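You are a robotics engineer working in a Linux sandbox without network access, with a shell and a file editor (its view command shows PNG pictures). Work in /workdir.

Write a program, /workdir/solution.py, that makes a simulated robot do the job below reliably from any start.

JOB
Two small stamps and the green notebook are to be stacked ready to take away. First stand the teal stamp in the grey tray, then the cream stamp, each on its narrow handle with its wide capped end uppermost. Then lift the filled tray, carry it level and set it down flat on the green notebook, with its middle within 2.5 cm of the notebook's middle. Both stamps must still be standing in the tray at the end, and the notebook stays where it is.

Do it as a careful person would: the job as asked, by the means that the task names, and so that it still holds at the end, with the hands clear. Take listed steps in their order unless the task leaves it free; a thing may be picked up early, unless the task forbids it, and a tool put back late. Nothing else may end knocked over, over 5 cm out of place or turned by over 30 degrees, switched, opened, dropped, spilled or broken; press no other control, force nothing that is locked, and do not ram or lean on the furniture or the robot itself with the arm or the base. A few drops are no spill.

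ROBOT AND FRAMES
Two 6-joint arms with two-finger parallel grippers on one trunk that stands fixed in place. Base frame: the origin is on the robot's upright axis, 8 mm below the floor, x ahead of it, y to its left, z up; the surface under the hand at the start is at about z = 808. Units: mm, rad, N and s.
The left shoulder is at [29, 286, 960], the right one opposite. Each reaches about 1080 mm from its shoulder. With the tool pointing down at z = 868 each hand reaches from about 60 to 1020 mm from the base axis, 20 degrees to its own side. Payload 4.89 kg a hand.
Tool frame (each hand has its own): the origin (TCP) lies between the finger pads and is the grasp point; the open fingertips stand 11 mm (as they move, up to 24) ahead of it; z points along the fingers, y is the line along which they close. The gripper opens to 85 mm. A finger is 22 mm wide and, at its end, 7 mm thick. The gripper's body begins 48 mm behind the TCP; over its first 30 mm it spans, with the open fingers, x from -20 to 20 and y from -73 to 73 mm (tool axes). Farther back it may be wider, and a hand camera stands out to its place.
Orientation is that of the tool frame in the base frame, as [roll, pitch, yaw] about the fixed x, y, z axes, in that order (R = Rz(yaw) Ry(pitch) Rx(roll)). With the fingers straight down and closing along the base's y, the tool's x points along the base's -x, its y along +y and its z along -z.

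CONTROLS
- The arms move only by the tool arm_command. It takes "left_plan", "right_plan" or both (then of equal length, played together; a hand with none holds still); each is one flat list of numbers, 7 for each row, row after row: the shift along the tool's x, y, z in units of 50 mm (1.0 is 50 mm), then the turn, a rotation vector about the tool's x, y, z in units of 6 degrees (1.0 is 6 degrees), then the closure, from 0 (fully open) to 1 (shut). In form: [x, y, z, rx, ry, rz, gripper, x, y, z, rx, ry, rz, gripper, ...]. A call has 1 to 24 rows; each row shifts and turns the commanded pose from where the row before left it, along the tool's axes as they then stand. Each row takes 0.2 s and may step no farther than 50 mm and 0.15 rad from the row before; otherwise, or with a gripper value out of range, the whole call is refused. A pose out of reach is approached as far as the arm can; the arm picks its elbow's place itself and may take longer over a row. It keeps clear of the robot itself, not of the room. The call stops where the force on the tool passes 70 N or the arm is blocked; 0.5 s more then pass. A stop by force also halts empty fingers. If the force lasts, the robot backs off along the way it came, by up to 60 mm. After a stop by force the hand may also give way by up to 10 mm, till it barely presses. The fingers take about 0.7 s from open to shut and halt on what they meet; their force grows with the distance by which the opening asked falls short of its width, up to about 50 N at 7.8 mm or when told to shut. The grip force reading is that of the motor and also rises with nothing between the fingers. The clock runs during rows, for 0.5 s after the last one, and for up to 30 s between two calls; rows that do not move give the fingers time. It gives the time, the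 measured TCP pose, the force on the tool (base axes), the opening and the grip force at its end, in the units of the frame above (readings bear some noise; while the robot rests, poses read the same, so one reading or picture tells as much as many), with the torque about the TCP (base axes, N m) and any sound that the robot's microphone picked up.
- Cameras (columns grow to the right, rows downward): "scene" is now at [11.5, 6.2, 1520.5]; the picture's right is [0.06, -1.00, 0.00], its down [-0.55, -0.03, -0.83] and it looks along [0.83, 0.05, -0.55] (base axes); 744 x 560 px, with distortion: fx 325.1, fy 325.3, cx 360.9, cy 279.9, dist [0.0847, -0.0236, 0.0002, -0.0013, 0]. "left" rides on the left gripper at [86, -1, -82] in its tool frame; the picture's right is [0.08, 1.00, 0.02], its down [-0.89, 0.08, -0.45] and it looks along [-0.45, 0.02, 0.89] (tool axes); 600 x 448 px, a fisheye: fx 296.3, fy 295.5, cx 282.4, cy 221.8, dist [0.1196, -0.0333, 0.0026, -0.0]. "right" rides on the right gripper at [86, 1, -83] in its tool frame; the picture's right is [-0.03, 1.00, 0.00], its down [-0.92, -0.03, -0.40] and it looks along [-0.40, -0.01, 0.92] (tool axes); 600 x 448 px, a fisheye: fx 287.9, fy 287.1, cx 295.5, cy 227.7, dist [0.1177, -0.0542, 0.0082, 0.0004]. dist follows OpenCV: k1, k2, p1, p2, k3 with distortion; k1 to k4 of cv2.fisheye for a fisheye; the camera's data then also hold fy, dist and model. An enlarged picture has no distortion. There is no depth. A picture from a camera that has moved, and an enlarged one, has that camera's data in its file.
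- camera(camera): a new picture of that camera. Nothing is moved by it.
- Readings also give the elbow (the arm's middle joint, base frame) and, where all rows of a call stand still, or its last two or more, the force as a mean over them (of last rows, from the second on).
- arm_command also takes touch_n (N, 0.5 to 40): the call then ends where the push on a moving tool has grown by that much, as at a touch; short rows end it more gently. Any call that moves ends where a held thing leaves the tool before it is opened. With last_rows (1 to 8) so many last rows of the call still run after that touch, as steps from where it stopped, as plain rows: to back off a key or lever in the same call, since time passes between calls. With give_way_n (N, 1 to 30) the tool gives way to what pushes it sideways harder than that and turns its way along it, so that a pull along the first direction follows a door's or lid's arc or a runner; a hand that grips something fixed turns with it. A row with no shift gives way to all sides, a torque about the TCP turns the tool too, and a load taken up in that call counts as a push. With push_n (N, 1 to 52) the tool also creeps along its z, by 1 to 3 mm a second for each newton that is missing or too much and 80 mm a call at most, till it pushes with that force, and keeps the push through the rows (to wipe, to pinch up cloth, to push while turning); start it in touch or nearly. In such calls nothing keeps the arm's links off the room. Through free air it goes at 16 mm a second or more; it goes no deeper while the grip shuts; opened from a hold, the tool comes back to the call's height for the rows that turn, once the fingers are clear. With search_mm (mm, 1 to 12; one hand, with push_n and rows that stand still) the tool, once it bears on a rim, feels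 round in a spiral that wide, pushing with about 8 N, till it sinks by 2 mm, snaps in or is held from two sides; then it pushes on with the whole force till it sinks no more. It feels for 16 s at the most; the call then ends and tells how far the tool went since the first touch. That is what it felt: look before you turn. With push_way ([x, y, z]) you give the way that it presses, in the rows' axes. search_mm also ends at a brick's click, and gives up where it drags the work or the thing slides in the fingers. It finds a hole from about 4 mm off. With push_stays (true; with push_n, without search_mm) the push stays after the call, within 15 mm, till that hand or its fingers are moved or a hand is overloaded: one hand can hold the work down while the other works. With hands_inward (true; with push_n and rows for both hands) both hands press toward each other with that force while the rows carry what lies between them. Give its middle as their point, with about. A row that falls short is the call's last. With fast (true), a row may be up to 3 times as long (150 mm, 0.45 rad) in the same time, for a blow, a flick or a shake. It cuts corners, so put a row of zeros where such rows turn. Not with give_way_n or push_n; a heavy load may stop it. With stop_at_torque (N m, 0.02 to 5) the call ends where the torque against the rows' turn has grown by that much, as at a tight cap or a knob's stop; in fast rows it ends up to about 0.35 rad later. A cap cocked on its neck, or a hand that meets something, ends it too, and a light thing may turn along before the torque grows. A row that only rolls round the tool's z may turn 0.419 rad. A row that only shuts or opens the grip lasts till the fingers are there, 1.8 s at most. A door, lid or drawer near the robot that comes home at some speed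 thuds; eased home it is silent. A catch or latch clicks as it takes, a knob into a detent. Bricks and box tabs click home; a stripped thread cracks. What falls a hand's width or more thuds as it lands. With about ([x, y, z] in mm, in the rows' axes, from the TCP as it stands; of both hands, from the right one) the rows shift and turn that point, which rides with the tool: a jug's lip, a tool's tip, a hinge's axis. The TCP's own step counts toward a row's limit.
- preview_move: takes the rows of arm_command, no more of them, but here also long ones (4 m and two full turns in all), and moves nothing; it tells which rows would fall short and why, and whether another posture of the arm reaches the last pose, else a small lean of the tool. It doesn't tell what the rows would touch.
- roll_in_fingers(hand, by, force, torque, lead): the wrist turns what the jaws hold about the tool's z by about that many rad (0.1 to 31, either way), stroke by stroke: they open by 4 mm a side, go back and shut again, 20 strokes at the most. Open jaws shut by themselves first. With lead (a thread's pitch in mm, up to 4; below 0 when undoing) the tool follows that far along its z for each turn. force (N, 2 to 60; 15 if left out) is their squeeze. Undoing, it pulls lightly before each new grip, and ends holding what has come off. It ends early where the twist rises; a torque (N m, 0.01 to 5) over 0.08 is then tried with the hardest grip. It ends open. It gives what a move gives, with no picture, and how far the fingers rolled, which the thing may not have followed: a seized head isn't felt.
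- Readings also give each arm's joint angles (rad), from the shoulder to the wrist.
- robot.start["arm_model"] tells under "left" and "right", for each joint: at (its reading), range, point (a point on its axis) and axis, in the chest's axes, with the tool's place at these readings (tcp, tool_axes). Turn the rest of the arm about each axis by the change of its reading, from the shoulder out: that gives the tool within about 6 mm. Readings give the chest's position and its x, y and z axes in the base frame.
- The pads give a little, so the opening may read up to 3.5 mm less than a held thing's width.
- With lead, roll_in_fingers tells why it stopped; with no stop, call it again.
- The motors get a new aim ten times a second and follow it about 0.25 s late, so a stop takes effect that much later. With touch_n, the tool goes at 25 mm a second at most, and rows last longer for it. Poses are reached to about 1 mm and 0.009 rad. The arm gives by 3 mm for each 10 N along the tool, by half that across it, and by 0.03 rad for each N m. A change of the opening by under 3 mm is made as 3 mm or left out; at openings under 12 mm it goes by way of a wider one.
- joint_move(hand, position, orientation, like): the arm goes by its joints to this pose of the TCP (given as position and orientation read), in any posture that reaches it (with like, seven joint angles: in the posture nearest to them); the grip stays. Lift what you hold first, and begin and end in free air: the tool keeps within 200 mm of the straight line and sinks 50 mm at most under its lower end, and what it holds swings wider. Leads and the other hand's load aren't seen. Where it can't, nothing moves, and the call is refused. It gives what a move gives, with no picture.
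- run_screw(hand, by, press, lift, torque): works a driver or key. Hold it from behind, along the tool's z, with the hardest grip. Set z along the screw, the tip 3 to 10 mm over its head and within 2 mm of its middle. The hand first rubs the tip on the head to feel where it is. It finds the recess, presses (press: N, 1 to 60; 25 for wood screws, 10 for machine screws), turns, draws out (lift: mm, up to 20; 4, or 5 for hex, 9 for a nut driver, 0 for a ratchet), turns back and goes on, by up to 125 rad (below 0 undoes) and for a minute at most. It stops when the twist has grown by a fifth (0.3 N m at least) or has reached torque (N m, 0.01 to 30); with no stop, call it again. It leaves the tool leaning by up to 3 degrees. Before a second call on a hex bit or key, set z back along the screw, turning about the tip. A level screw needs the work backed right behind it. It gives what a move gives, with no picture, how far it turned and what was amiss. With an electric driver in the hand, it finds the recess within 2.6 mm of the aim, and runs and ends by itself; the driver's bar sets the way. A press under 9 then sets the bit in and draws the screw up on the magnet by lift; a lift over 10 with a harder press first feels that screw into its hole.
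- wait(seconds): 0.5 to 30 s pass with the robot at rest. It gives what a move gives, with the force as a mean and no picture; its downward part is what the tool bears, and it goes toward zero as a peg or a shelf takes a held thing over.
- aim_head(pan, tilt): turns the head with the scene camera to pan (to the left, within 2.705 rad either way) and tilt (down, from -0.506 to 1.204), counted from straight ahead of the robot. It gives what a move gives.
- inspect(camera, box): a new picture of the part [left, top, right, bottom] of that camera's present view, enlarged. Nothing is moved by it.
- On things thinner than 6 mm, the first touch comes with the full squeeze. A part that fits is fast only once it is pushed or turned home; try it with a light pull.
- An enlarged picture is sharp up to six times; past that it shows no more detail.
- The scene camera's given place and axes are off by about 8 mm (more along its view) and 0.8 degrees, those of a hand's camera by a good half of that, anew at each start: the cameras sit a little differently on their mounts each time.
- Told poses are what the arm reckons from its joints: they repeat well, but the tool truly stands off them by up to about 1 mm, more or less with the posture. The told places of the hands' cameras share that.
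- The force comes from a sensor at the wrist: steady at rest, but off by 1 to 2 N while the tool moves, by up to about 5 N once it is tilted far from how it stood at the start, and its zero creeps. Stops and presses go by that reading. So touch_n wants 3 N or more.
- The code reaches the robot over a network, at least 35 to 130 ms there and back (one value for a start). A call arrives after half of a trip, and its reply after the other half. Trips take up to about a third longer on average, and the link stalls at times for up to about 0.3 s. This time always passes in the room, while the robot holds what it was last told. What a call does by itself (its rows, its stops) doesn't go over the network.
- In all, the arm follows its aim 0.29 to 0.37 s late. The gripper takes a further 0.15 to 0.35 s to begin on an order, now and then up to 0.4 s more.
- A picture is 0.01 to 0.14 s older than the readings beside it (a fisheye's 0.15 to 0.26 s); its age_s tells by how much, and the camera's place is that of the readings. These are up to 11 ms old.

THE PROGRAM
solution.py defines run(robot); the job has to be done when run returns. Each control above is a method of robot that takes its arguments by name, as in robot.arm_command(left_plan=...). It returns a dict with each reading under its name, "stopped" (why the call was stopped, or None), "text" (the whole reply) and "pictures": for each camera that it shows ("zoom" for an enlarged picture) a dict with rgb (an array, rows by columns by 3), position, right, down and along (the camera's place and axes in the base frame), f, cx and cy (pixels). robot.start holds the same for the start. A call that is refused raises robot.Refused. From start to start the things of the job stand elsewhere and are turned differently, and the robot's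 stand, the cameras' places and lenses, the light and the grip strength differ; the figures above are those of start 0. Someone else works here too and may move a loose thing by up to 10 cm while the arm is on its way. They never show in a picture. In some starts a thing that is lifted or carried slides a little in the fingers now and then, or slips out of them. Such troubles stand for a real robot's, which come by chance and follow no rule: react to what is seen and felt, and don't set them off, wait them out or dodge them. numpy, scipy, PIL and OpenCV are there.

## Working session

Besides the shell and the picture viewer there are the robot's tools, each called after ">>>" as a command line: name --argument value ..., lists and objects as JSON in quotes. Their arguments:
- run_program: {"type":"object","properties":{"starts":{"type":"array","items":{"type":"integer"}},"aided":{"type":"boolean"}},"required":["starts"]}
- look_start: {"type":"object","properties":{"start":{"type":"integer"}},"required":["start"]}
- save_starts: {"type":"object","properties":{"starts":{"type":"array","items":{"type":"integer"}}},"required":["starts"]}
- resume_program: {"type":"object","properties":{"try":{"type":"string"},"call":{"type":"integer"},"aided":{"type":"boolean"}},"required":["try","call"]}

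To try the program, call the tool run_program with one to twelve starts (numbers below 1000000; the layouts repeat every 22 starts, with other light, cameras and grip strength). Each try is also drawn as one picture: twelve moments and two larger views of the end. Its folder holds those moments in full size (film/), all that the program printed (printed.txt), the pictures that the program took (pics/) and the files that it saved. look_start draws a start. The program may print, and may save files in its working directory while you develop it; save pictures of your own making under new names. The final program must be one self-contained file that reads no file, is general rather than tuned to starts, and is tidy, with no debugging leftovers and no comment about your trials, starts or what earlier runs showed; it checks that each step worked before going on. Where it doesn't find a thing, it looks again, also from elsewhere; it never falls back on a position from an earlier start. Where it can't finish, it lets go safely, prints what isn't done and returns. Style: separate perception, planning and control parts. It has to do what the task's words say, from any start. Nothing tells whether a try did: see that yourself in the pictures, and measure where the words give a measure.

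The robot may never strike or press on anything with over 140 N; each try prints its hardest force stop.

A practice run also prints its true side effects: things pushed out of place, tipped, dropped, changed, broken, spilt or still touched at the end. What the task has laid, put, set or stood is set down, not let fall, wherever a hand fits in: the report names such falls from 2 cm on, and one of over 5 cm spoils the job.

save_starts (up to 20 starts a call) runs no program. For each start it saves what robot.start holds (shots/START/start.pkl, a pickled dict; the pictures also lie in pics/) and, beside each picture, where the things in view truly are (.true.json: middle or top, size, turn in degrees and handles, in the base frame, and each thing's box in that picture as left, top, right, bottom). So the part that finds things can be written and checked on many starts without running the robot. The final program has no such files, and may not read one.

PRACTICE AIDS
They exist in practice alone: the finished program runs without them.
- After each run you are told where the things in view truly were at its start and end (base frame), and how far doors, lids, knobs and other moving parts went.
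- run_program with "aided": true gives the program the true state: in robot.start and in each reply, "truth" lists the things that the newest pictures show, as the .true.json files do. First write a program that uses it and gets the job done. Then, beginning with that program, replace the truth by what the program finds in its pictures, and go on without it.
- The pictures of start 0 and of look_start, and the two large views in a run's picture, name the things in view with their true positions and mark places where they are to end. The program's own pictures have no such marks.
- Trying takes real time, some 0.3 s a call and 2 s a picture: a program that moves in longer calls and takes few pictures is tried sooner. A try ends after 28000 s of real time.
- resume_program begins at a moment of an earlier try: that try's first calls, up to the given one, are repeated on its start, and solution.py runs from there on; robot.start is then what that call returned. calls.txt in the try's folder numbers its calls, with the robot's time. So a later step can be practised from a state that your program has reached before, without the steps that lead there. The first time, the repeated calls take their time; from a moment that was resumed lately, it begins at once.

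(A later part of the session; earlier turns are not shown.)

```bash
cd /workdir && ls && cat build.sh && wc -l src/*.py && cat src/a_geometry.py src/b_view.py src/c_colour.py src/d_calib.py
```

```text
aided1.py
build.sh
collect.py
colstat.py
dev.py
devtail.py
ed.py
final.py
inj.py
inj1.py
mont.py
my
pics
replay.py
runs
shots
solution.py
src
src_bak1
start0
story.sh
summ.py
t_cal.py
t_col.py
t_cov.py
t_find.py
t_plan.py
t_re.py
t_tray.py
t_tray2.py
#!/bin/bash
# build.sh [dev [inject.py]]
cd /workdir; cat src/[a-z]_*.py > final.py
if [ "$1" = dev ]; then cat final.py devtail.py $2 > solution.py; else cp final.py solution.py; fi
python -c "import ast;ast.parse(open('solution.py').read())" && wc -l solution.py
  162 src/a_geometry.py
   56 src/b_view.py
   52 src/c_colour.py
   75 src/d_calib.py
  152 src/e_find.py
   93 src/f_desk.py
  306 src/g_plan.py
  238 src/h_control.py
  169 src/i_job.py
 1303 total
"""Stand two stamps in the tray, then set the tray on the notebook.

The file has five parts: geometry, perception, planning, control and the job.
Lengths are in mm and angles in rad, in the base frame unless said otherwise.
"""
import contextlib
import copy
import functools
import itertools
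from dataclasses import dataclass

import cv2
import numpy as np
from scipy.optimize import least_squares
from scipy.spatial.transform import Rotation

# ======================================================================
# Geometry: poses, and the shapes of the things and of the gripper
# ======================================================================

UP = np.array([0.0, 0.0, 1.0])

STAMPS = ("teal", "cream")  # in the order in which they go into the tray
LABELS = {"teal": "teal stamp", "cream": "cream stamp", "tray": "tray", "notebook": "notebook"}
# Foot, neck, body and cap, as (radius, bottom, top) along the stamp's axis.
STAMP_PROFILE = ((8.7, 0.0, 3.5), (6.6, 3.5, 19.5), (11.8, 19.5, 25.0), (13.0, 25.0, 35.3))
STAMP_HEIGHT = STAMP_PROFILE[-1][2]
STAMP_MIDDLE = 23.0  # middle of its bulk, from the foot
CAP_MIDDLE = 30.0
CAP_WIDTH = 26.0
HEAD_LENGTH = STAMP_HEIGHT - STAMP_PROFILE[2][1]  # body and cap together
LYING = np.radians(80)  # its lean when it lies on its side
UPRIGHT = np.radians(18)  # from a smaller lean than this it stands up by itself
TRAY_SIZE = np.array([150.0, 100.0, 22.0])
TRAY_WALL, TRAY_FLOOR, TRAY_CORNER = 3.0, 4.0, 10.0
LEVEL = np.radians(3.5)
NOTEBOOK_SIZE = np.array([210.0, 155.0, 13.0])
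SPIRAL_WIDTH = 6.0  # the strip along the notebook's spine that isn't green

FULL_OPENING = 85.0
FINGER_HALF_WIDTH = 11.0
# The gripper's body and its camera, as boxes (two opposite corners) in the tool frame.
BODY_BOXES = (((-22, -73, -78), (22, 73, -48)), ((-44, -44, -160), (44, 44, -78)),
              ((44, -18, -102), (104, 18, -66)))


def unit(v):
    return v / np.linalg.norm(v, axis=-1, keepdims=True)


def turn(vector):
    """The matrix of a rotation vector."""
    return Rotation.from_rotvec(vector).as_matrix()


def rotation_vector(matrix):
    return Rotation.from_matrix(matrix).as_rotvec()


def wrap(angle, period=2 * np.pi):
    return (angle + period / 2) % period - period / 2


def flat_distance(a, b):
    return float(np.linalg.norm((a - b)[:2]))


def bearing(v):
    return float(np.arctan2(v[1], v[0]))


@dataclass
class Pose:
    """A frame: its origin p, and its axes as the columns of R."""
    p: np.ndarray
    R: np.ndarray

    def __matmul__(self, other):
        return Pose(self.point(other.p), self.R @ other.R)

    def inverse(self):
        return Pose(-self.R.T @ self.p, self.R.T)

    def point(self, local):
        return np.asarray(local) @ self.R.T + self.p

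    def local(self, point):
        return (point - self.p) @ self.R

    def shifted(self, by):
        return Pose(self.p + by, self.R)

    def turned(self, vector, pivot):
        rotation = turn(vector)
        return Pose(pivot + rotation @ (self.p - pivot), rotation @ self.R)

    @property
    def lean(self):
        """The angle between its z axis and the vertical."""
        return float(np.arccos(np.clip(self.R[2, 2], -1, 1)))


def prism(outline, bottom, top):
    return np.vstack([np.column_stack([outline, np.full(len(outline), z)]) for z in (bottom, top)])


def rounded_rectangle(length, width, radius):
    angles = (np.arange(24) + 0.5) * np.pi / 12
    ring = np.column_stack([np.cos(angles), np.sin(angles)])
    return radius * ring + np.sign(ring) * [length / 2 - radius, width / 2 - radius]


# A shape is a list of convex parts. Its frame lies in the middle of its underside.
STAMP_SHAPE = [prism(rounded_rectangle(2 * r, 2 * r, r), a, b) for r, a, b in STAMP_PROFILE]
SHAPES = {
    "teal": STAMP_SHAPE,
    "cream": STAMP_SHAPE,
    "tray": [np.vstack([
        prism(rounded_rectangle(*(TRAY_SIZE[:2] - 7), TRAY_CORNER), 0.0, TRAY_FLOOR),
        prism(rounded_rectangle(*TRAY_SIZE[:2], TRAY_CORNER), 15.0, TRAY_SIZE[2])])],
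    "notebook": [prism(rounded_rectangle(NOTEBOOK_SIZE[0], NOTEBOOK_SIZE[1] - SPIRAL_WIDTH, 4.0),
                       NOTEBOOK_SIZE[2] / 2, NOTEBOOK_SIZE[2])],
}


def tip_reach(opening):
    """How far the fingertips, which swing on links, stand ahead of the TCP."""
    return float(np.sqrt(57.5 ** 2 - (opening / 2 - 5.7) ** 2) - 33.2)


def finger_boxes(opening):
    """The fingers and their links, as boxes in the tool frame."""
    tip, face = tip_reach(opening), opening / 2
    # From and to behind the tip, thickness outward from the pad, half width.
    finger = ((0, 14, 8, FINGER_HALF_WIDTH), (14, 36, 14, FINGER_HALF_WIDTH),
              (36, 44, 26, 14), (44, 58, 35, 19), (58, tip + 48, 46, 20))
    return tuple(((-half, side * face, tip - back), (half, side * (face + thick), tip - front))
                 for front, back, thick, half in finger for side in (-1, 1))


def box_points(box, spacing):
    """A grid of points on the faces of a box."""
    box = np.array(box, float)
    ticks = [np.linspace(a, b, int(np.ceil(abs(b - a) / spacing)) + 1) for a, b in box.T]
    grid = np.stack(np.meshgrid(*ticks), -1).reshape(-1, 3)
    return grid[(np.isclose(grid, box[0]) | np.isclose(grid, box[1])).any(1)]


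@functools.lru_cache(maxsize=None)
def gripper_points(opening):
    return np.vstack([box_points(box, 4.0) for box in finger_boxes(opening)]
                     + [box_points(box, 9.0) for box in BODY_BOXES])


def surface_points(name):
    """Points on a stamp's surface, or on the tray's underside."""
    if name in STAMPS:
        return np.vstack(STAMP_SHAPE)
    corner = TRAY_SIZE * (0.5, 0.5, 0.0)
    return box_points((-corner, corner), 12.0)


# ======================================================================
# Perception: pictures, colours, calibration, finding and fitting things
# ======================================================================

def disc(radius):
    return cv2.getStructuringElement(cv2.MORPH_ELLIPSE, (2 * radius + 1, 2 * radius + 1))


class View:
    """A picture from a hand's fisheye camera, with the camera's pose and lens."""

    def __init__(self, picture):
        self.lens = picture
        self.rgb = np.asarray(picture["rgb"], np.float32)
        axes = np.column_stack([picture[k] for k in ("right", "down", "along")])
        self.eye = Pose(np.array(picture["position"], float), turn(rotation_vector(axes)))
        beyond_lens = np.uint8(cv2.blur(self.rgb.max(2), (5, 5)) < 4)
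        self.hidden = cv2.dilate(beyond_lens, disc(12)) > 0
        self.likeness, self.evidence = {}, {}

    def remounted(self, error):
        """The same picture, with the camera moved by a pose in its own frame."""
        view = copy.copy(self)
        view.eye = self.eye @ error
        return view

    def behind(self, parts, margin):
        """The same picture, less what these convex parts hide and a margin in pixels."""
        mask = np.zeros(self.hidden.shape, np.uint8)
        for part in parts:
            cv2.fillConvexPoly(mask, cv2.convexHull(np.int32(self.project(part))), 1)
        view = copy.copy(self)
        view.hidden = self.hidden | (cv2.dilate(mask, disc(margin)) > 0)
        return view

    def project(self, points):
        x, y, z = np.moveaxis(self.eye.local(points), -1, 0)
        off_axis = np.hypot(x, y) + 1e-9
        angle = np.minimum(np.arctan2(off_axis, z), 1.35)
        scale = angle * np.polyval([*self.lens["dist"][::-1], 1], angle ** 2) / off_axis
        return np.stack([self.lens["cx"] + self.lens["f"] * x * scale,
                         self.lens["cy"] + self.lens["fy"] * y * scale], -1)

    def sample(self, image, points):
        """The image's values at a 2-D array of points; NaN where they aren't seen."""
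        image = np.where(self.hidden, np.nan, image).astype(np.float32)
        return cv2.remap(image, self.project(points).astype(np.float32), None, cv2.INTER_LINEAR,
                         borderMode=cv2.BORDER_CONSTANT, borderValue=np.nan)


def level_grid(centre, half, step):
    """A horizontal grid of points, indexed by x and then y."""
    xs, ys = (np.arange(-h, h + step / 2, step) for h in np.broadcast_to(half, 2))
    return centre + np.stack(np.meshgrid(xs, ys, [0.0], indexing="ij"), -1)[:, :, 0]


def chroma(rgb):
    """Shares of red, green and blue, which shading leaves nearly unchanged."""
    rgb = np.asarray(rgb, np.float32)
    return rgb / rgb.sum(-1, keepdims=True)


def chroma_image(view):
    return chroma(cv2.GaussianBlur(view.rgb, (0, 0), 0.8) + 1)


class Palette:
    """The colours of the things as one camera shows them in the present light."""

    def __init__(self, view, area):
        """Learns the wood from the desk in this area, and the white from paper and tray."""
        image = chroma_image(view)
        shares = np.stack([view.sample(image[..., i], area) for i in range(3)], -1)
        light = view.sample(view.rgb.min(2), area)
        shares, light = shares[np.isfinite(light)], light[np.isfinite(light)]
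        wood = np.median(shares, axis=0)
        white = np.median(shares[light >= np.percentile(light, 95)], axis=0)
        cream, teal, deep_teal, green = (chroma(white * tint) for tint in (
            (1.07, 1.0, 0.80), (0.66, 1.0, 1.0), (0.30, 1.0, 0.98), (0.53, 1.0, 0.52)))
        self.colours = {
            "wood": [wood, chroma(wood ** 1.4 / white ** 0.4)],
            "tray": [white, 0.93 * white + 0.07 * teal],
            "notebook": [green, 0.8 * green + 0.2 * white],
            "teal": [teal, deep_teal, (teal + deep_teal) / 2],
            "cream": [cream, 0.85 * cream + 0.15 * wood, 0.65 * cream + 0.35 * wood],
        }

    def paint(self, view):
        """Gives the view two maps (0 to 1) for each thing.

        Likeness takes in the thing's shaded sides and serves to trace its outline.
        Evidence is stricter and serves to tell it from other things.
        """
        image = chroma_image(view)
        gaps = {name: np.min([np.linalg.norm(image - c, axis=2) for c in colours], axis=0)
                for name, colours in self.colours.items()}
        for name, own in gaps.items():
            other = np.min([gap for key, gap in gaps.items() if key != name], axis=0)
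            likeness = np.clip(0.5 + 3.5 * (other / (own + other + 1e-6) - 0.5), 0, 1)
            # Pixels where two colours meet can look like a third; opening removes them.
            view.likeness[name] = cv2.morphologyEx(likeness, cv2.MORPH_OPEN, np.ones((5, 5)))
        light = cv2.blur(view.rgb.sum(2), (3, 3))
        lit = np.clip((light / np.median(light[~view.hidden]) - 0.6) / 0.3, 0, 1)
        pure = np.clip((0.06 - np.linalg.norm(image - self.colours["cream"][0], axis=2)) / 0.025, 0, 1)
        view.evidence = dict(view.likeness, cream=view.likeness["cream"] * lit * pure)
        return view


def grain_map(view, grid):
    """The wood's fine texture as seen from straight above; NaN off the bare wood."""
    grey = view.sample(np.log(view.rgb.sum(2) + 30), grid)
    bare = cv2.medianBlur(np.uint8(view.sample(view.likeness["wood"], grid) > 0.5), 7)
    bare = (cv2.erode(bare, np.ones((7, 7))) > 0) & np.isfinite(grey)
    grey, weight = np.where(bare, grey, 0), bare.astype(np.float32)
    fine, coarse = (cv2.GaussianBlur(grey, (0, 0), s) / (cv2.GaussianBlur(weight, (0, 0), s) + 1e-6)
                    for s in (1.2, 5.0))
    return np.where(bare, fine - coarse, np.nan).astype(np.float32)


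def grain_matches(first, second, search, half=20):
    """Patches of one map found in another, as (index, shift, weight matrix)."""
    padded = np.pad(np.nan_to_num(second), search)
    for i, j in itertools.product(*(range(half, n - half, 24) for n in first.shape)):
        window = np.s_[i - half:i + half + 1, j - half:j + half + 1]
        if np.isnan(first[window] + second[window]).mean() > 0.1:
            continue
        area = padded[i - half:i + half + 2 * search + 1, j - half:j + half + 2 * search + 1]
        score = cv2.matchTemplate(area, np.nan_to_num(first[window]), cv2.TM_CCOEFF_NORMED)
        a, b = np.unravel_index(score.argmax(), score.shape)
        if score[a, b] < 0.7 or min(a, b) == 0 or max(a, b) == 2 * search:
            continue
        s = score[a - 1:a + 2, b - 1:b + 2].astype(float)
        slope = np.array([s[2, 1] - s[0, 1], s[1, 2] - s[1, 0]]) / 2
        mixed = (s[0, 2] + s[2, 0] - s[0, 0] - s[2, 2]) / 4
        sharpness = np.array([[2 * s[1, 1] - s[0, 1] - s[2, 1], mixed],
                              [mixed, 2 * s[1, 1] - s[1, 0] - s[1, 2]]])
        if np.linalg.eigvalsh(sharpness)[0] > 0.005:
            shift = np.array([a, b]) - search + np.linalg.solve(sharpness, slope)
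            yield (i, j), shift, np.linalg.cholesky(sharpness / np.trace(sharpness)).T


def calibrate(views, centre):
    """The hand camera's mounting error and the table's height, or None.

    They are those at which the wood's grain falls on the same spots in all views.
    """
    def mount(x):
        return Pose(x[:3], turn(np.radians(x[3:6])))

    def hits(view, rays, x):
        eye = view.eye @ mount(x)
        rays = rays @ eye.R.T
        return (eye.p + rays * (x[6] - eye.p[2]) / rays[:, 2:])[:, :2]

    def misses(x):
        return np.vstack([np.einsum("nij,nj->ni", weights, hits(a, rays_a, x) - hits(b, rays_b, x))
                          for a, rays_a, b, rays_b, weights in pairs])

    def residuals(x):
        return np.concatenate([misses(x).ravel(), x[:3] / 8, x[3:6]])

    x = np.array([0, 0, 0, 0, 0, 0, centre[2]], float)
    for search in (36, 6):
        grid = level_grid(np.append(centre[:2], x[6]), (200, 260), 1.0)
        moved = [view.remounted(mount(x)) for view in views]
        maps = [grain_map(view, grid) for view in moved]
        pairs = []
        for a, b in itertools.combinations(range(len(views)), 2):
            found = list(grain_matches(maps[a], maps[b], search))
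            if found:
                here = np.array([grid[index] for index, _, _ in found])
                there = here + [np.append(shift, 0) for _, shift, _ in found]
                pairs.append((views[a], moved[a].eye.local(here), views[b],
                              moved[b].eye.local(there), np.array([w for _, _, w in found])))
        if len(pairs) < len(views):
            return None
        for loss, scale in (("soft_l1", 1.0), ("cauchy", 0.7)):
            x = least_squares(residuals, x, loss=loss, f_scale=scale).x
    if (np.linalg.norm(misses(x), axis=1) < 1.5).sum() < 60:
        return None
    return mount(x), float(x[6])
```

```bash
cd /workdir && cat src/e_find.py src/f_desk.py
```

```text
# How far a fit may leave its first guess: along x, y, z and about x, y, z.
FLAT = (30, 30, 0.5, 1e-3, 1e-3, 0.3)
FLAT_ANY_HEIGHT = (30, 30, 8, 1e-3, 1e-3, 0.3)
FREE = (30, 30, 15, 0.15, 0.15, 0.3)
MIN_SCORE, SURE_SCORE = 0.55, 0.8
SIGHT_ERROR = 10.0  # in height, at the most


@dataclass
class Sighting:
    pose: Pose
    score: float  # how well the outline parts the thing's colour from the rest, up to 1
    seen: float  # the share of the outline that is in view

    @property
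    def good(self):
        return self.score > MIN_SCORE and self.seen > 0.35


def length_of(shape):
    return np.ptp(np.vstack(shape), axis=0).max()


def outline(shape, pose, eye, count=90):
    """Points along the shape's silhouette as seen from eye, and their outward normals."""
    parts = [pose.point(part) for part in shape]
    ahead = unit(unit(np.vstack(parts) - eye).mean(0))
    across = np.linalg.svd(ahead[None])[2][1:]

    def flat(points):
        return (points - eye) @ across.T / np.maximum((points - eye) @ ahead, 1.0)[:, None]

    rings = [part[cv2.convexHull(np.float32(1000 * flat(part)), returnPoints=False)[:, 0]]
             for part in parts]
    spacing = np.pi * length_of(shape) / count
    points, normals = [], []
    for ring in rings:
        edges = np.roll(ring, -1, 0) - ring
        ends = np.cumsum(np.linalg.norm(edges, axis=1))
        along = np.arange(spacing / 2, ends[-1], spacing)
        k = np.searchsorted(ends, along)
        p = ring[k] + edges[k] + unit(edges[k]) * (along - ends[k])[:, None]
        n = unit(np.cross(edges[k], p - eye))
        n *= np.sign(np.sum(n * (p - ring.mean(0)), 1, keepdims=True))
        free = np.ones(len(p), bool)
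        for other in (flat(r) for r in rings if r is not ring):
            side, to_point = np.roll(other, -1, 0) - other, flat(p)[:, None] - other
            cross = side[:, 0] * to_point[..., 1] - side[:, 1] * to_point[..., 0]
            free &= ~((cross > 0).all(1) | (cross < 0).all(1))
        points.append(p[free])
        normals.append(n[free])
    return np.vstack(points), np.vstack(normals)


def profiles(name, pose, view, offsets):
    """The thing's likeness along lines across its outline."""
    points, normals = outline(SHAPES[name], pose, view.eye.p)
    lines = points[:, None] + np.asarray(offsets)[:, None] * normals[:, None]
    return points, normals, view.sample(view.likeness[name], lines)


def rate(name, pose, views):
    steps = []
    for view in views:
        pixel = np.linalg.norm(pose.p - view.eye.p) / view.lens["f"]
        gap = max(1.5, 2.5 * pixel, 0.025 * length_of(SHAPES[name]))
        values = profiles(name, pose, view, (-gap, gap))[2]
        steps.append(values[:, 0] - values[:, 1])
    steps = np.concatenate(steps)
    seen = np.isfinite(steps)
    return Sighting(pose, float(steps[seen].mean()) if seen.any() else 0.0, float(seen.mean()))


def fit(name, pose, views, freedom, ranges=(16, 12, 8, 5, 4, 3)):
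    """Moves the thing's shape until its outline lies on the edges of its colour."""
    middle = np.vstack(SHAPES[name]).mean(0)
    # The seventh unknown widens the outline all round, for blur and for the thing's size.
    prior = np.diag(1 / np.square([*freedom, 0.7]))
    total = np.zeros(7)
    for reach in ranges:
        pivot, offsets = pose.point(middle), np.linspace(-reach, reach, 33)
        places = (offsets[4:] + offsets[:-4]) / 2
        rows, misses, weights = [], [], []
        for view in views:
            points, normals, values = profiles(name, pose, view, offsets + total[6])
            drops = np.clip(np.nan_to_num(values[:, :-4] - values[:, 4:]), 0, 1)
            best = (drops * (1 - 0.5 * np.abs(places) / reach)).argmax(1)
            drops *= np.abs(np.arange(len(places)) - best[:, None]) <= 4
            misses.append(drops @ places / (drops.sum(1) + 1e-6))
            weights.append(drops.max(1) ** 2)
            rows.append(np.column_stack([normals, np.cross(points - pivot, normals),
                                         np.ones(len(points))]))
        rows, misses, weights = np.vstack(rows), np.concatenate(misses), np.concatenate(weights)
        step = np.zeros(7)
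        for tolerance in (reach, reach / 3, reach / 6):
            trust = 0.3 * weights / (1 + ((misses - rows @ step) / tolerance) ** 2)
            step = np.linalg.solve(rows.T * trust @ rows + prior,
                                   rows.T @ (trust * misses) - prior @ total)
        total += step
        pose = pose.turned(step[3:6], pivot).shifted(step[:3])
    return rate(name, pose, views)


def candidates(name, views, centre, half, step=3.0):
    """Places (and yaws) around centre where a patch has the thing's colour and size."""
    height = {"tray": TRAY_SIZE[2], "notebook": NOTEBOOK_SIZE[2]}.get(name, CAP_MIDDLE)
    length, width = {"tray": TRAY_SIZE[:2], "notebook": NOTEBOOK_SIZE[:2]}.get(name, (20.0, 20.0))
    margin, band = (10, 9) if name in STAMPS else (6, 15)
    radius = step * np.ceil((np.hypot(length, width) / 2 + 1.5 * (margin + band)) / step)
    grid = level_grid(centre + height * UP, np.add(half, length / 2), step)
    maps = np.array([2 * view.sample(view.evidence[name], grid) - 1 for view in views])
    signed = np.float32(np.nansum(maps, 0) / np.maximum(np.isfinite(maps).sum(0), 1))
    yaws = [0.0] if name in STAMPS else np.radians(np.arange(-90, 90, 7.5))
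    scores = []
    for yaw in yaws:
        local = np.abs(level_grid(np.zeros(3), radius, step) @ turn(yaw * UP))
        beyond = np.maximum(local[..., 0] - length / 2, local[..., 1] - width / 2)
        inside, around = beyond < 0, (beyond > margin) & (beyond <= margin + band)
        kernel = (inside / inside.sum() - around / around.sum()) / 2
        scores.append(cv2.filter2D(signed, -1, kernel, borderType=cv2.BORDER_CONSTANT))
    score, which = np.max(scores, 0), np.argmax(scores, 0)
    least = max(0.3, 0.65 * score.max())
    for _ in range(3):
        index = np.unravel_index(score.argmax(), score.shape)
        if score[index] < least:
            return
        yield Pose(grid[index] - height * UP, turn(yaws[which[index]] * UP))
        score[np.linalg.norm(grid - grid[index], axis=2) < width / 2 + 25] = 0


def stamp_guesses(place):
    """A stamp at this place: on its handle, on its cap, and lying in every direction."""
    yield place
    yield place.turned(np.array([np.pi, 0, 0]), place.p + STAMP_HEIGHT / 2 * UP)
    sunk = place.shifted((CAP_WIDTH / 2 - STAMP_MIDDLE) * UP)
    for yaw in np.radians(np.arange(0, 360, 30)):
        yield sunk.turned(turn(yaw * UP) @ [LYING, 0, 0], sunk.p + STAMP_MIDDLE * UP)


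def find(name, views, desk, centre, half, freedom=FLAT):
    """The best sighting of the thing around centre, a point of what it rests on, or None."""
    sightings = []
    for place in candidates(name, views, centre, half):
        guesses = stamp_guesses(place) if name in STAMPS else [place]
        rough = [fit(name, guess, views, np.minimum(freedom, FLAT_ANY_HEIGHT), (20, 12, 8, 5))
                 for guess in guesses]
        for first in sorted(rough, key=lambda s: -s.score)[:3]:
            sightings.append(fit(name, first.pose, views, freedom, (10, 7, 5, 4, 3)))
    return max((s for s in sightings if s.good and desk.allows(name, s.pose)),
               key=lambda s: s.score, default=None)


class Desk:
    """What is known of the desk: its height, and where the things were last seen."""

    def __init__(self, height, poses=()):
        self.height = height
        self.poses = dict(poses)
        self.homes = {}  # where the things were first seen, and so where there is room for them

    def without(self, *names):
        return Desk(self.height, {k: v for k, v in self.poses.items() if k not in names})

    def inside(self, name, points):
        """How far the points lie within the outline of the tray or the notebook."""
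        size = TRAY_SIZE if name == "tray" else NOTEBOOK_SIZE
        depths = size / 2 - np.abs(self.poses[name].local(points))
        return np.minimum(depths[..., 0], depths[..., 1])

    def above_floor(self, points):
        """The points' height over the table, the notebook's cover or the tray's floor."""
        heights = points[..., 2] - self.height
        for name, top in (("notebook", NOTEBOOK_SIZE[2]), ("tray", TRAY_FLOOR)):
            if name in self.poses:
                over_it = self.poses[name].local(points)[..., 2] - top
                heights = np.where(self.inside(name, points) > 0, over_it, heights)
        return heights

    def support(self, name, point):
        """The point under this one on which the thing would rest."""
        lighter = {"notebook": ("notebook", "tray"), "tray": ("tray",)}.get(name, ())
        return point - self.without(*lighter).above_floor(point) * UP

    def allows(self, name, pose):
        """Whether the thing could be there, rather than sunk in the table or the tray's floor."""
        below = self.without("notebook") if name in STAMPS else Desk(self.height)
        return below.above_floor(pose.point(surface_points(name))).min() > -SIGHT_ERROR

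    def room(self, points):
        """The least distance from the points to a stamp or to the tray's wall."""
        gaps = [np.inf]
        for name, pose in self.without("notebook").poses.items():
            x, y, z = pose.local(points).T
            if name == "tray":
                beside = np.abs(self.inside(name, points) - TRAY_WALL / 2) - TRAY_WALL / 2
                gaps.append(np.maximum(beside, z - TRAY_SIZE[2]).min())
            else:
                off_axis = np.hypot(x, y)
                gaps += [np.maximum(off_axis - radius, np.maximum(bottom - z, z - top)).min()
                         for radius, bottom, top in STAMP_PROFILE]
        return min(gaps)

    def middle(self, name):
        return self.poses[name].point(STAMP_MIDDLE * UP) if name in STAMPS else self.poses[name].p

    def place(self, name):
        return self.support(name, self.middle(name))

    def contents(self, name):
        """The stamps that are in this thing and move with it."""
        if name != "tray" or name not in self.poses:
            return []
        return [s for s in STAMPS if s in self.poses and self.inside(name, self.middle(s)) > 0]

    def move(self, name, pose):
        for stamp in self.contents(name):
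            self.poses[stamp] = pose @ self.poses[name].inverse() @ self.poses[stamp]
        self.poses[name] = pose

    def note(self, name, pose):
        """Takes in a sighting. What must rest flat is set flat on its support."""
        if name in STAMPS:
            if pose.lean < UPRIGHT:
                pose = Pose(self.support(name, pose.point(STAMP_MIDDLE * UP)), np.eye(3))
        else:
            if name in self.poses and pose.R[:, 0] @ self.poses[name].R[:, 0] < 0:
                pose = Pose(pose.p, pose.R @ turn(np.pi * UP))
            if not (name == "tray" and self.on_notebook_edge(pose)):
                pose = Pose(self.support(name, pose.p), turn(bearing(pose.R[:, 0]) * UP))
        self.homes.setdefault(name, Pose(np.append(pose.p[:2], self.height), pose.R))
        self.move(name, pose)

    def on_notebook_edge(self, tray):
        if "notebook" not in self.poses:
            return False
        overlap = self.inside("notebook", tray.point(surface_points("tray"))).max()
        return overlap > -3 and self.inside("notebook", tray.p) < 10

    def tray_may_tip(self):
        """Whether the tray leans on something, or juts out over the notebook's edge."""
        tray = self.poses["tray"]
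        overhang = -self.inside("notebook", tray.point(surface_points("tray"))).min()
        return tray.lean > LEVEL or (self.inside("notebook", tray.p) > 0 and overhang > 25)
```

```bash
cd /workdir && cat src/g_plan.py
```

```text
# ======================================================================
# Planning: reach, viewpoints, grasps and the ways between them
# ======================================================================

DOWNWARD = np.diag([-1.0, 1.0, -1.0])
SWINGS = (0.0, 0.4, -0.4, 0.8, -0.8, 1.2, -1.2, 1.6, -1.6)
TILTS = np.radians(np.arange(-60, 36, 5))  # past these, the body or the camera gets too low
MARGINS = (7.0, 4.0, 2.0)  # room around the gripper, from what is wanted to the least
CARRY_HEIGHTS = (34.0, 42.0, 50.0, 62.0, 80.0)  # of the load's underside over the table
TIP_ROOM = 2.0  # between the fingertips and a floor that they have felt


def attitude(heading, tilt):
    """The tool pointing down, closing across the heading, its tips swung ahead by tilt."""
    return Rotation.from_euler("yz", [-tilt, heading]).as_matrix() @ DOWNWARD


def tool_pose(reading, side):
    return Pose(np.array(reading[f"{side}_position"], float),
                Rotation.from_euler("xyz", reading[f"{side}_orientation"]).as_matrix())


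def tool_angles(pose):
    return Rotation.from_matrix(pose.R @ DOWNWARD).as_euler("xyz")


def blend(start, end, share):
    """A tool pose between two others. The wrist never goes round through its stop."""
    angles = (1 - share) * tool_angles(start) + share * tool_angles(end)
    return Pose(start.p + share * (end.p - start.p),
                Rotation.from_euler("xyz", angles).as_matrix() @ DOWNWARD)


def by_preference(*choices):
    """All combinations, those of earlier choices first."""
    ranks = sorted(itertools.product(*(range(len(c)) for c in choices)), key=sum)
    return ([c[i] for c, i in zip(choices, rank)] for rank in ranks)


class Arm:
    """An arm's reach, with elbow and wrist bent as at the start, and its camera's gaze."""

    def __init__(self, start, side):
        model = start["arm_model"][side]
        points, axes = np.array(model["point"]), np.array(model["axis"])
        self.base = points[0] + start["chest position"]
        self.span = sum(np.linalg.norm(np.cross(points[b] - points[a], axes[1]))
                        for a, b in ((1, 3), (3, 4)))
        self.offset = (points[6] - points[0]) @ axes[1]
        self.link = abs((points[6] - points[5]) @ axes[5])
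        self.tool = abs((model["tcp"] - points[5]) @ axes[6])
        picture = start["pictures"][side]
        eye = tool_pose(start, side).inverse() @ View(picture).eye
        # In the tool frame: the camera, and the way midway from its picture's top to the fingertips.
        self.camera = eye.p
        top = eye.R @ turn([0.9 * picture["cy"] / picture["f"], 0, 0]) @ UP
        self.gaze = unit((top + unit(tip_reach(40) * UP - eye.p)) * (1, 0, 1))

    def outward(self, point):
        """The heading of the arm's plane when the wrist is over this point."""
        away = max(flat_distance(point, self.base), abs(self.offset))
        return bearing(point - self.base) - np.arcsin(self.offset / away)

    def reaches(self, pose):
        wrist = pose.point(-self.tool * UP)
        normal = turn(self.outward(wrist) * UP)[:, 1]
        link = unit(np.cross(pose.R[:, 2], normal))
        forearm_end = wrist - self.link * link - self.offset * normal
        return (np.linalg.norm(forearm_end - self.base) < self.span - 8
                and flat_distance(wrist, self.base) > 250 and -pose.R[:, 0] @ link > np.cos(2.1))

    def drawn_in(self, pose):
        """The pose, brought toward the shoulder as far as it takes to reach it."""
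        inward = unit((self.base - pose.p) * (1, 1, 0))
        nearer = (pose.shifted(by * inward) for by in range(0, 120, 2))
        return next(filter(self.reaches, nearer), pose)

    def parked(self):
        return Pose(self.base + (340, 0, 240), DOWNWARD)


def viewpoint(arm, centre, distance, swing, tilt, aside=0.0):
    """The tool pose in which its camera has centre in view, clear of the fingers."""
    rotation = attitude(bearing(centre - arm.base) + swing, tilt)
    return Pose(centre - rotation @ (arm.camera + distance * arm.gaze + (0, aside, 0)), rotation)


def survey_viewpoints(arm, centre):
    ways = ((380, 0, 0), (330, 1.0, 0.35), (330, 0, 0.55), (330, -0.9, 0.35), (260, 0, -0.25))
    return [viewpoint(arm, centre, *way) for way in ways]


def stereo_viewpoints(arm, centre, distance):
    """Two viewpoints side by side, as steep and as near as the arm's reach allows."""
    for tilt, more in ((0.2, 0), (0.4, 0), (0.55, 0), (0.7, 0), (0.75, 90), (0.9, 220), (-0.1, 0)):
        poses = [viewpoint(arm, centre, distance + more, 0, tilt, aside) for aside in (-50, 50)]
        if all(arm.reaches(pose) for pose in poses):
            return poses
    return []


@dataclass
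class Grasp:
    tool: Pose
    opening: float  # on the way in
    width: float  # of what is gripped
    on_floor: bool  # whether the fingertips first feel for the floor
    releases: list  # tool poses in which the thing rests where it should go, the best first

    @property
    def release_opening(self):
        return min(self.opening, self.width + 18)


@dataclass
class Transfer:
    grasp: Grasp
    lifted: Pose
    arrived: Pose
    release: Pose


def release_pose(name, thing, tool, rotation, spot):
    """The tool pose with this rotation that rests the held thing's middle on spot."""
    points = (Pose(np.zeros(3), rotation) @ tool.inverse() @ thing).point(surface_points(name))
    return Pose(spot.p - np.append(points.mean(0)[:2], points[:, 2].min()), rotation)


def tilts_for(change):
    """The tool's tilts from which it can tilt on by change, the best first."""
    return sorted((tilt for tilt in TILTS if TILTS[0] <= tilt + change <= TILTS[-1]),
                  key=lambda tilt: abs(tilt + change / 2 + 0.3 * abs(change) - 0.27))


def stamp_grasp(desk, aim, heading, tilt, bite, width, gap):
    """A grasp with the fingertips bite past the point aim, or as far as the floor lets them."""
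    rotation = attitude(heading, tilt)
    deepest = (desk.above_floor(aim) - TIP_ROOM - FINGER_HALF_WIDTH * abs(np.sin(tilt))) / np.cos(tilt)
    tool = Pose(aim + (min(bite, deepest) - tip_reach(width)) * rotation[:, 2], rotation)
    return Grasp(tool, width + 2 * gap, width, deepest < bite, [])


def spots_on(goal, name, desk, arm):
    """Frames on the tray's floor, the notebook or the table to rest a thing at, the best first."""
    if goal == "table":
        return [desk.homes[name]] + [desk.homes[s] for s in STAMPS if name not in (s, "tray")]
    pose = desk.poses[goal]
    if goal == "notebook":
        middle = pose.shifted(NOTEBOOK_SIZE[2] * UP)
        return [middle, middle.shifted(8 * unit((arm.base - middle.p) * (1, 1, 0)))]
    # In the tray: away from the other stamp, and from the wall that is to be gripped.
    ahead, to_arm = np.copysign(1, pose.R[0, 0]), np.copysign(1, pose.R[1, 1] * arm.base[1])
    spots = [pose.shifted(pose.R @ [ahead * x, -8 * to_arm, TRAY_FLOOR])
             for x in (36, -36, 46, -46, 20, -20, 0)]
    others = [desk.middle(s) for s in STAMPS if s != name]
    return [spot for spot in spots if all(flat_distance(spot.p, other) > 45 for other in others)]


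def standing_grasps(name, desk, arm, spots):
    """Grasps across a stamp's cap from which the wrist can stand it on its handle."""
    stamp = desk.poses[name]
    axis = stamp.R[:, 2]
    if stamp.lean < UPRIGHT:
        ways = [(arm.outward(stamp.p) + swing, 0.0) for swing in SWINGS]
    else:
        ways = [(bearing(axis), stamp.lean), (bearing(-axis), -stamp.lean)]
    along_tray = wrap(bearing(desk.poses["tray"].R[:, 0]), np.pi)
    for (heading, lean), rank, bite, gap in by_preference(ways, range(8), (13, 5), (17, 9, 5)):
        for tilt in tilts_for(lean)[rank:rank + 1]:
            grasp = stamp_grasp(desk, stamp.point(CAP_MIDDLE * UP), heading, tilt, bite, CAP_WIDTH, gap)
            grasp.releases = (
                release_pose(name, stamp, grasp.tool, attitude(along_tray + swing, tilt + lean), spot)
                for spot, swing in by_preference(spots, SWINGS))
            yield grasp


def lying_releases(name, desk, arm, spots, tool, heading, tilt):
    """Releases that lay a stamp across the arm, from where it can be stood up."""
    stamp = desk.poses[name]
    for spot, swing in by_preference(spots, SWINGS[::-1]):
        rotation = attitude(arm.outward(spot.p) + swing + heading - bearing(stamp.R[:, 2]), tilt)
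        yield release_pose(name, stamp, tool, rotation, spot)


def laying_grasps(name, desk, arm, spots):
    """Grasps of a fallen stamp, across its cap or end to end, to lay it somewhere else."""
    stamp, outward = desk.poses[name], arm.outward(desk.middle(name))
    axis = stamp.R[:, 2]
    # Heading, change of tilt, and the height on the stamp and the width that are gripped.
    if stamp.lean > np.pi - UPRIGHT:
        ways = [(outward + swing, tip_over, CAP_MIDDLE, CAP_WIDTH)
                for swing in SWINGS for tip_over in (LYING, -LYING)]
    elif stamp.lean > UPRIGHT:
        ways = [(bearing(side * axis), side * (stamp.lean - LYING), CAP_MIDDLE - 4, CAP_WIDTH)
                for side in (1, -1)]
        ways += [(bearing(side * np.cross(UP, axis)), 0.0, STAMP_HEIGHT / 2, STAMP_HEIGHT)
                 for side in (1, -1)]
    else:
        return
    for (heading, change, height, width), rank, gap in by_preference(ways, range(8), (9, 5)):
        for tilt in tilts_for(change)[rank:rank + 1]:
            grasp = stamp_grasp(desk, stamp.point(height * UP), heading, tilt, 8, width, gap)
            grasp.releases = lying_releases(name, desk, arm, spots, grasp.tool, heading, tilt + change)
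            yield grasp


def pinching_grasps(name, desk, arm, spots):
    """Grasps of a lying stamp's head by its flat faces, where they stand over the tray's rim."""
    stamp = desk.poses[name]
    if abs(stamp.lean - np.pi / 2) > UPRIGHT:
        return
    for tilt, side in by_preference(np.radians((0, 10, 20, 30, -15, -30)), (1, -1)):
        heading = bearing(side * np.cross(UP, stamp.R[:, 2]))
        rotation = attitude(heading, tilt)
        # The fingertips' lower corners go just over the neck.
        corner = stamp.point((STAMP_HEIGHT - HEAD_LENGTH / 2) * UP)
        corner += (TRAY_SIZE[2] - TRAY_FLOOR + 3 - desk.above_floor(corner)) * UP
        tool = Pose(corner - rotation @ (7 * np.sign(tilt), 0, tip_reach(HEAD_LENGTH)), rotation)
        tool = tool.shifted(4 * abs(np.sin(tilt)) * UP)
        yield Grasp(tool, HEAD_LENGTH + 10, HEAD_LENGTH, True,
                    lying_releases(name, desk, arm, spots, tool, heading, tilt))


def tray_grasps(name, desk, arm, spots):
    """Grasps of the tray's wall near its balance point; of a long wall, if that will do."""
    tray = desk.poses[name]
    ways = list(by_preference(np.radians((15, 22, 28, 33, 37)), (0, -10, 10, -20, 20, -32), (20, 14)))
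    for (quarter, across), spot in itertools.product(((0, TRAY_SIZE[1]), (1, TRAY_SIZE[0])), spots):
        for (tilt, along, opening), flip, side in itertools.product(ways, (0, 2), (1, -1)):
            frame = Pose(tray.p, tray.R @ turn((quarter + flip) * np.pi / 2 * UP))
            tips = frame.point([along + 8 * np.tan(tilt), side * (across - TRAY_WALL) / 2,
                                TRAY_FLOOR + TIP_ROOM + FINGER_HALF_WIDTH * np.sin(tilt)])
            # Across the notebook's edge from the tray's middle, a touch on its floor would tip it.
            borne = desk.inside("notebook", tips) * desk.inside("notebook", tray.p) > 0
            rotation = frame.R @ attitude(0, tilt)
            tool = Pose(tips + (0 if borne else 4) * UP - tip_reach(opening) * rotation[:, 2], rotation)
            heading = bearing(frame.R[:, 0])
            squared_up = heading + np.clip(wrap(bearing(spot.R[:, 0]) - heading, np.pi), -0.8, 0.8)
            yield Grasp(tool, opening, TRAY_WALL, borne, (
                release_pose(name, tray, tool, attitude(end_heading, tilt), spot)
                for end_heading in (squared_up, heading, arm.outward(spot.p))))


def fits(tool, opening, desk, arm, margin):
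    if not arm.reaches(tool):
        return False
    points = tool.point(gripper_points(opening))
    return desk.above_floor(points).min() > TIP_ROOM / 2 and desk.room(points) >= margin


def shuts_freely(grasp, others, margin):
    """Whether nothing but the thing itself comes between the fingers."""
    return all(others.room(grasp.tool.point(gripper_points(opening))) >= margin
               for opening in np.arange(grasp.width, grasp.opening, 12.0))


def route(load, others, arm, grasp, release):
    """The lowest way from grasp to release on which the load clears the other things, or None."""
    moving = np.vstack([load, gripper_points(grasp.width)[::3]])
    steps = 4 + int(flat_distance(release.p, grasp.tool.p) / 10)
    for height in CARRY_HEIGHTS:
        ends = [pose.shifted((others.height + height - pose.point(load)[:, 2].min()) * UP)
                for pose in (grasp.tool, release)]
        way = [blend(*ends, share) for share in np.linspace(0, 1, steps)]
        if not all(arm.reaches(pose) for pose in way):
            return None
        points = np.vstack([pose.point(moving) for pose in way])
        if min(others.room(points), others.above_floor(points).min()) > 9:
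            return Transfer(grasp, *ends, release)
    return None


def plan_transfer(name, desk, arm, grasps, goal):
    """The first of these grasps that brings the thing to its goal with good room, or None."""
    others = desk.without(name, *desk.contents(name))
    for margin in MARGINS:
        for grasp in grasps(name, desk, arm, spots_on(goal, name, desk, arm)):
            if not (fits(grasp.tool, grasp.opening, desk, arm, margin)
                    and shuts_freely(grasp, others, margin)):
                continue
            load = grasp.tool.local(desk.poses[name].point(surface_points(name)))
            for release in grasp.releases:
                resting = release.point(load)
                if (fits(release, grasp.release_opening, others, arm, margin)
                        and others.room(resting) >= margin and others.above_floor(resting).min() > -3):
                    transfer = route(load, others, arm, grasp, release)
                    if transfer:
                        return transfer
    return None


def plan_nudge(name, desk, arm):
    """From where to where shut fingers sweep, just over the rim, to push a stamp off the wall."""
    tray = desk.poses["tray"]
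    cap = tray.local(desk.poses[name].point(CAP_MIDDLE * UP))[:2]
    inward = unit(np.clip(cap, (-30, 0), (30, 0)) - cap)
    for tilt, swing in by_preference((0.0, 0.25, 0.5, 0.6), SWINGS):
        rotation = attitude(arm.outward(tray.p) + swing, tilt)
        height = TRAY_SIZE[2] + 2.5 + FINGER_HALF_WIDTH * np.sin(tilt)
        start, end = (Pose(tray.point([*(cap + by * inward), height]) - tip_reach(0) * rotation[:, 2],
                           rotation) for by in (-34, 6))
        if fits(start, 0, desk, arm, 2.0) and fits(end, 0, desk.without(name), arm, 2.0):
            return start, end
    return None
```

```bash
cd /workdir && cat src/h_control.py
```

```text
# ======================================================================
# Control: moving a hand, and taking its camera about
# ======================================================================

ROW_TIME, MAX_ROWS, MAX_LEGS = 0.2, 24, 5
TRAVEL, CARRY, LIFT, NUDGE = 230.0, 110.0, 45.0, 20.0  # top speeds, mm/s
TURN_SPEED = 0.65  # rad/s
TOUCH = 3.5  # N
FIRM_GRIP = 12.0  # N
HOVER = 50.0


class Setback(Exception):
    """A step didn't go as planned; after a new look it can be tried again."""


class Stuck(Exception):
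    """There is no way to go on."""


class Hand:
    """One hand. Rows go on from the commanded pose, which is therefore kept here as aim."""

    def __init__(self, robot, side):
        self.robot, self.side = robot, side
        self.arm = Arm(robot.start, side)
        self.reading = robot.start
        self.aim, self.opening = self.pose, FULL_OPENING
        self.held_width = None

    @property
    def pose(self):
        return tool_pose(self.reading, self.side)

    @property
    def width(self):
        return self.reading[f"{self.side}_grip_width"]

    def view(self):
        picture = self.robot.camera(camera=self.side)["pictures"][self.side]
        fingers = [self.pose.point(box_points(box, 12.0)) for box in finger_boxes(self.width)]
        return View(picture).behind(fingers, 12)

    def missed(self, aim):
        """Whether the arm ended off this aim, other than by giving way to a push."""
        error = aim.inverse() @ self.pose
        off = np.linalg.norm(error.p) > 3.0 or np.linalg.norm(rotation_vector(error.R)) > 0.025
        pushed = np.linalg.norm(self.reading[f"{self.side}_contact_force"]) > 4.0
        return "out of reach" in self.reading["text"] or (off and not pushed)

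    def play(self, steps, **options):
        """Goes through (pose, opening) steps, a row each. Tells whether it ran unstopped."""
        for first in range(0, len(steps), MAX_ROWS):
            plan, aim = [], self.aim
            for pose, opening in steps[first:first + MAX_ROWS]:
                step, aim = aim.inverse() @ pose, pose
                plan += [*step.p / 50, *np.degrees(rotation_vector(step.R)) / 6,
                         1 - opening / FULL_OPENING]
            options[f"{self.side}_plan"] = [float(value) for value in plan]
            self.reading = self.robot.arm_command(**options)
            stopped = self.reading["stopped"]
            self.aim = self.pose if stopped or self.missed(aim) else aim
            self.opening = opening
            if self.held_width and not self.grips(self.held_width):
                self.held_width = None
                raise Setback("it slipped out of the fingers")
            if stopped:
                return False
        return True

    def move(self, target, speed, opening=None):
        """A straight move, in legs that start and end softly, until the tool is there."""
        opening = self.opening if opening is None else opening
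        for _ in range(MAX_LEGS):
            swing = np.linalg.norm(tool_angles(target) - tool_angles(self.aim))
            seconds = np.pi / 2 * max(np.linalg.norm(target.p - self.aim.p) / speed,
                                      swing / TURN_SPEED, ROW_TIME)
            legs = int(np.ceil(seconds / ROW_TIME / (MAX_ROWS - 1)))
            rows = int(np.ceil(seconds / ROW_TIME / legs))
            eased = np.append((1 - np.cos(np.pi * np.arange(1, rows + 1) / rows)) / 2, 1.0)
            way = [blend(self.aim, target, share / legs) for share in eased]
            if speed == TRAVEL:
                way = [self.arm.drawn_in(pose) for pose in way]
            if not self.play([(pose, opening) for pose in way]):
                raise Setback(f"the {self.side} arm was stopped on its way")
            if legs == 1 and not self.missed(way[-1]):
                return
        raise Setback(f"the {self.side} arm fell short")

    def rise(self, by, speed=CARRY):
        self.move(self.aim.shifted(by * UP), speed)

    def lower(self, target, beyond):
        """Sinks to the target, and up to beyond past it, until it touches something.

        Gives the height over the target at which it touched, or None.
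        A touch well before the target counts only if it is felt twice.
        """
        last = np.inf
        while True:
            top = self.aim.p[2] - target.p[2]
            heights = [*np.arange(top - 2, 7, -4.5), *np.arange(min(top - 1, 5), -beyond, -1.25), -beyond]
            if self.play([(target.shifted(h * UP), self.opening) for h in heights], touch_n=TOUCH):
                return None
            height = self.aim.p[2] - target.p[2]
            if height < 3 or height > last - 2:
                return height
            last = height

    def set_fingers(self, opening):
        steps = np.linspace(self.opening, opening, 1 + int(np.ceil(abs(opening - self.opening) / 14)))
        self.play([(self.aim, w) for w in (*steps[1:], opening, opening)])

    def grips(self, width):
        return max(width - 4.5, 1.0) < self.width < width + 5

    def grip(self, width):
        """Shuts on a thing of this width, and checks by width and force that it has it."""
        for _ in range(2):
            self.set_fingers(width + 10)
            self.set_fingers(max(width - 7, 0.0))
            if self.grips(width) and self.reading[f"{self.side}_finger_force"] > FIRM_GRIP:
                self.held_width = width
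                return
        self.set_fingers(min(self.width + 14, FULL_OPENING))
        raise Setback("the fingers got no firm hold of it")

    def release(self, opening):
        self.held_width = None
        self.set_fingers(opening)

    def withdraw(self):
        """Sets what it holds down on whatever lies below, lets go and rises clear."""
        if self.held_width:
            with contextlib.suppress(Setback):
                self.lower(self.aim, CARRY_HEIGHTS[-1])
                self.release(self.held_width + 14)
        with contextlib.suppress(Setback):
            self.rise(HOVER)


class Scout:
    """Takes a hand's camera about the desk, and notes on it where the things are."""

    DISTANCES = {"teal": 190, "cream": 190, "tray": 220, "notebook": 300}
    LOOKOUTS = ((620, 0), (620, -320), (850, -280), (900, 50), (750, 300), (550, 300))

    def __init__(self, hand, desk):
        """Surveys the desk ahead of the arm, which also calibrates the camera."""
        self.hand, self.desk = hand, desk
        self.doubted = []
        for x, y in ((650, 100), (600, 0), (680, 220)):
            centre = np.array([x, np.copysign(y, hand.arm.base[1]), desk.height])
            views = [hand.view() for _ in self.visit(survey_viewpoints(hand.arm, centre))]
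            self.palette = Palette(views[0], level_grid(centre + (100, 0, 0), (250, 400), 8))
            calibration = calibrate([self.palette.paint(view) for view in views], centre)
            if calibration:
                self.mount, desk.height = calibration
                views = [view.remounted(self.mount) for view in views]
                for name in ("notebook", "tray", *STAMPS):
                    if name not in desk.poses:
                        self.spot(name, views, np.array([800, 0, desk.height]), (420, 600))
                return
        raise Stuck("the desk's top could not be made out")

    def visit(self, poses):
        for pose in poses:
            self.hand.move(pose, TRAVEL)
            yield pose

    def look(self):
        return self.palette.paint(self.hand.view()).remounted(self.mount)

    def look_at(self, centre, distance):
        poses = stereo_viewpoints(self.hand.arm, centre, distance)
        poses.sort(key=lambda pose: flat_distance(pose.p, self.hand.aim.p))
        return [self.look() for _ in self.visit(poses)]

    def unobstructed(self, name, views):
        """For the notebook, the views less what the tray hides."""
        if name != "notebook" or "tray" not in self.desk.poses:
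            return views
        parts = [self.desk.poses[thing].point(part)
                 for thing in ("tray", *self.desk.contents("tray")) for part in SHAPES[thing]]
        return [view.behind(parts, 6) for view in views]

    def spot(self, name, views, centre, half, freedom=FLAT):
        """Notes the thing if these views show it around centre. Gives its score, or else 0."""
        views = self.unobstructed(name, views)
        sighting = views and find(name, views, self.desk, centre, half, freedom)
        if not sighting:
            return 0.0
        self.desk.note(name, sighting.pose)
        return sighting.score

    def leads(self, name):
        """Places where a thing may be: where it last was, then what wider looks turn up."""
        places = [np.array([x, y, self.desk.height]) for x, y in self.LOOKOUTS]
        if name in self.desk.poses:
            places.insert(0, self.desk.place(name))
            places.sort(key=lambda place: flat_distance(place, self.desk.place(name)))
            yield self.desk.place(name)
        for place in places:
            if self.spot(name, self.look_at(place, 320), place, 280, FLAT_ANY_HEIGHT):
                yield self.desk.place(name)

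    def locate(self, name):
        """Measures a thing's pose from two close views, and gives those views."""
        for place in self.leads(name):
            for _ in range(3):
                views = self.look_at(place, self.DISTANCES[name])
                if not self.spot(name, views, place, 140, FLAT if name == "notebook" else FREE):
                    break
                if flat_distance(self.desk.place(name), place) < 40:
                    return views
                place = self.desk.place(name)
        raise Stuck(f"the {LABELS[name]} was not found")

    def glance(self, name):
        """The thing's fit from its noted pose in one view from here; None if that can't tell."""
        views = self.unobstructed(name, [self.look()])
        sighting = fit(name, self.desk.poses[name], views, FLAT)
        grazing = unit(views[0].eye.p - self.desk.middle(name))[2] < 0.4
        return None if grazing or sighting.seen < 0.1 else sighting

    def confirm(self, name, tolerance):
        """Checks that a thing under the hand is still in its place.

        A place is doubted only once: after that, two close views have found the thing there.
        """
        noted, sighting = self.desk.poses[name].p, self.glance(name)
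        if not sighting or any(flat_distance(noted, place) < 4 for place in self.doubted):
            return
        if sighting.score < 0.35 or flat_distance(sighting.pose.p, noted) > tolerance:
            self.doubted.append(noted)
            raise Setback(f"the {LABELS[name]} was no longer in its place")
```

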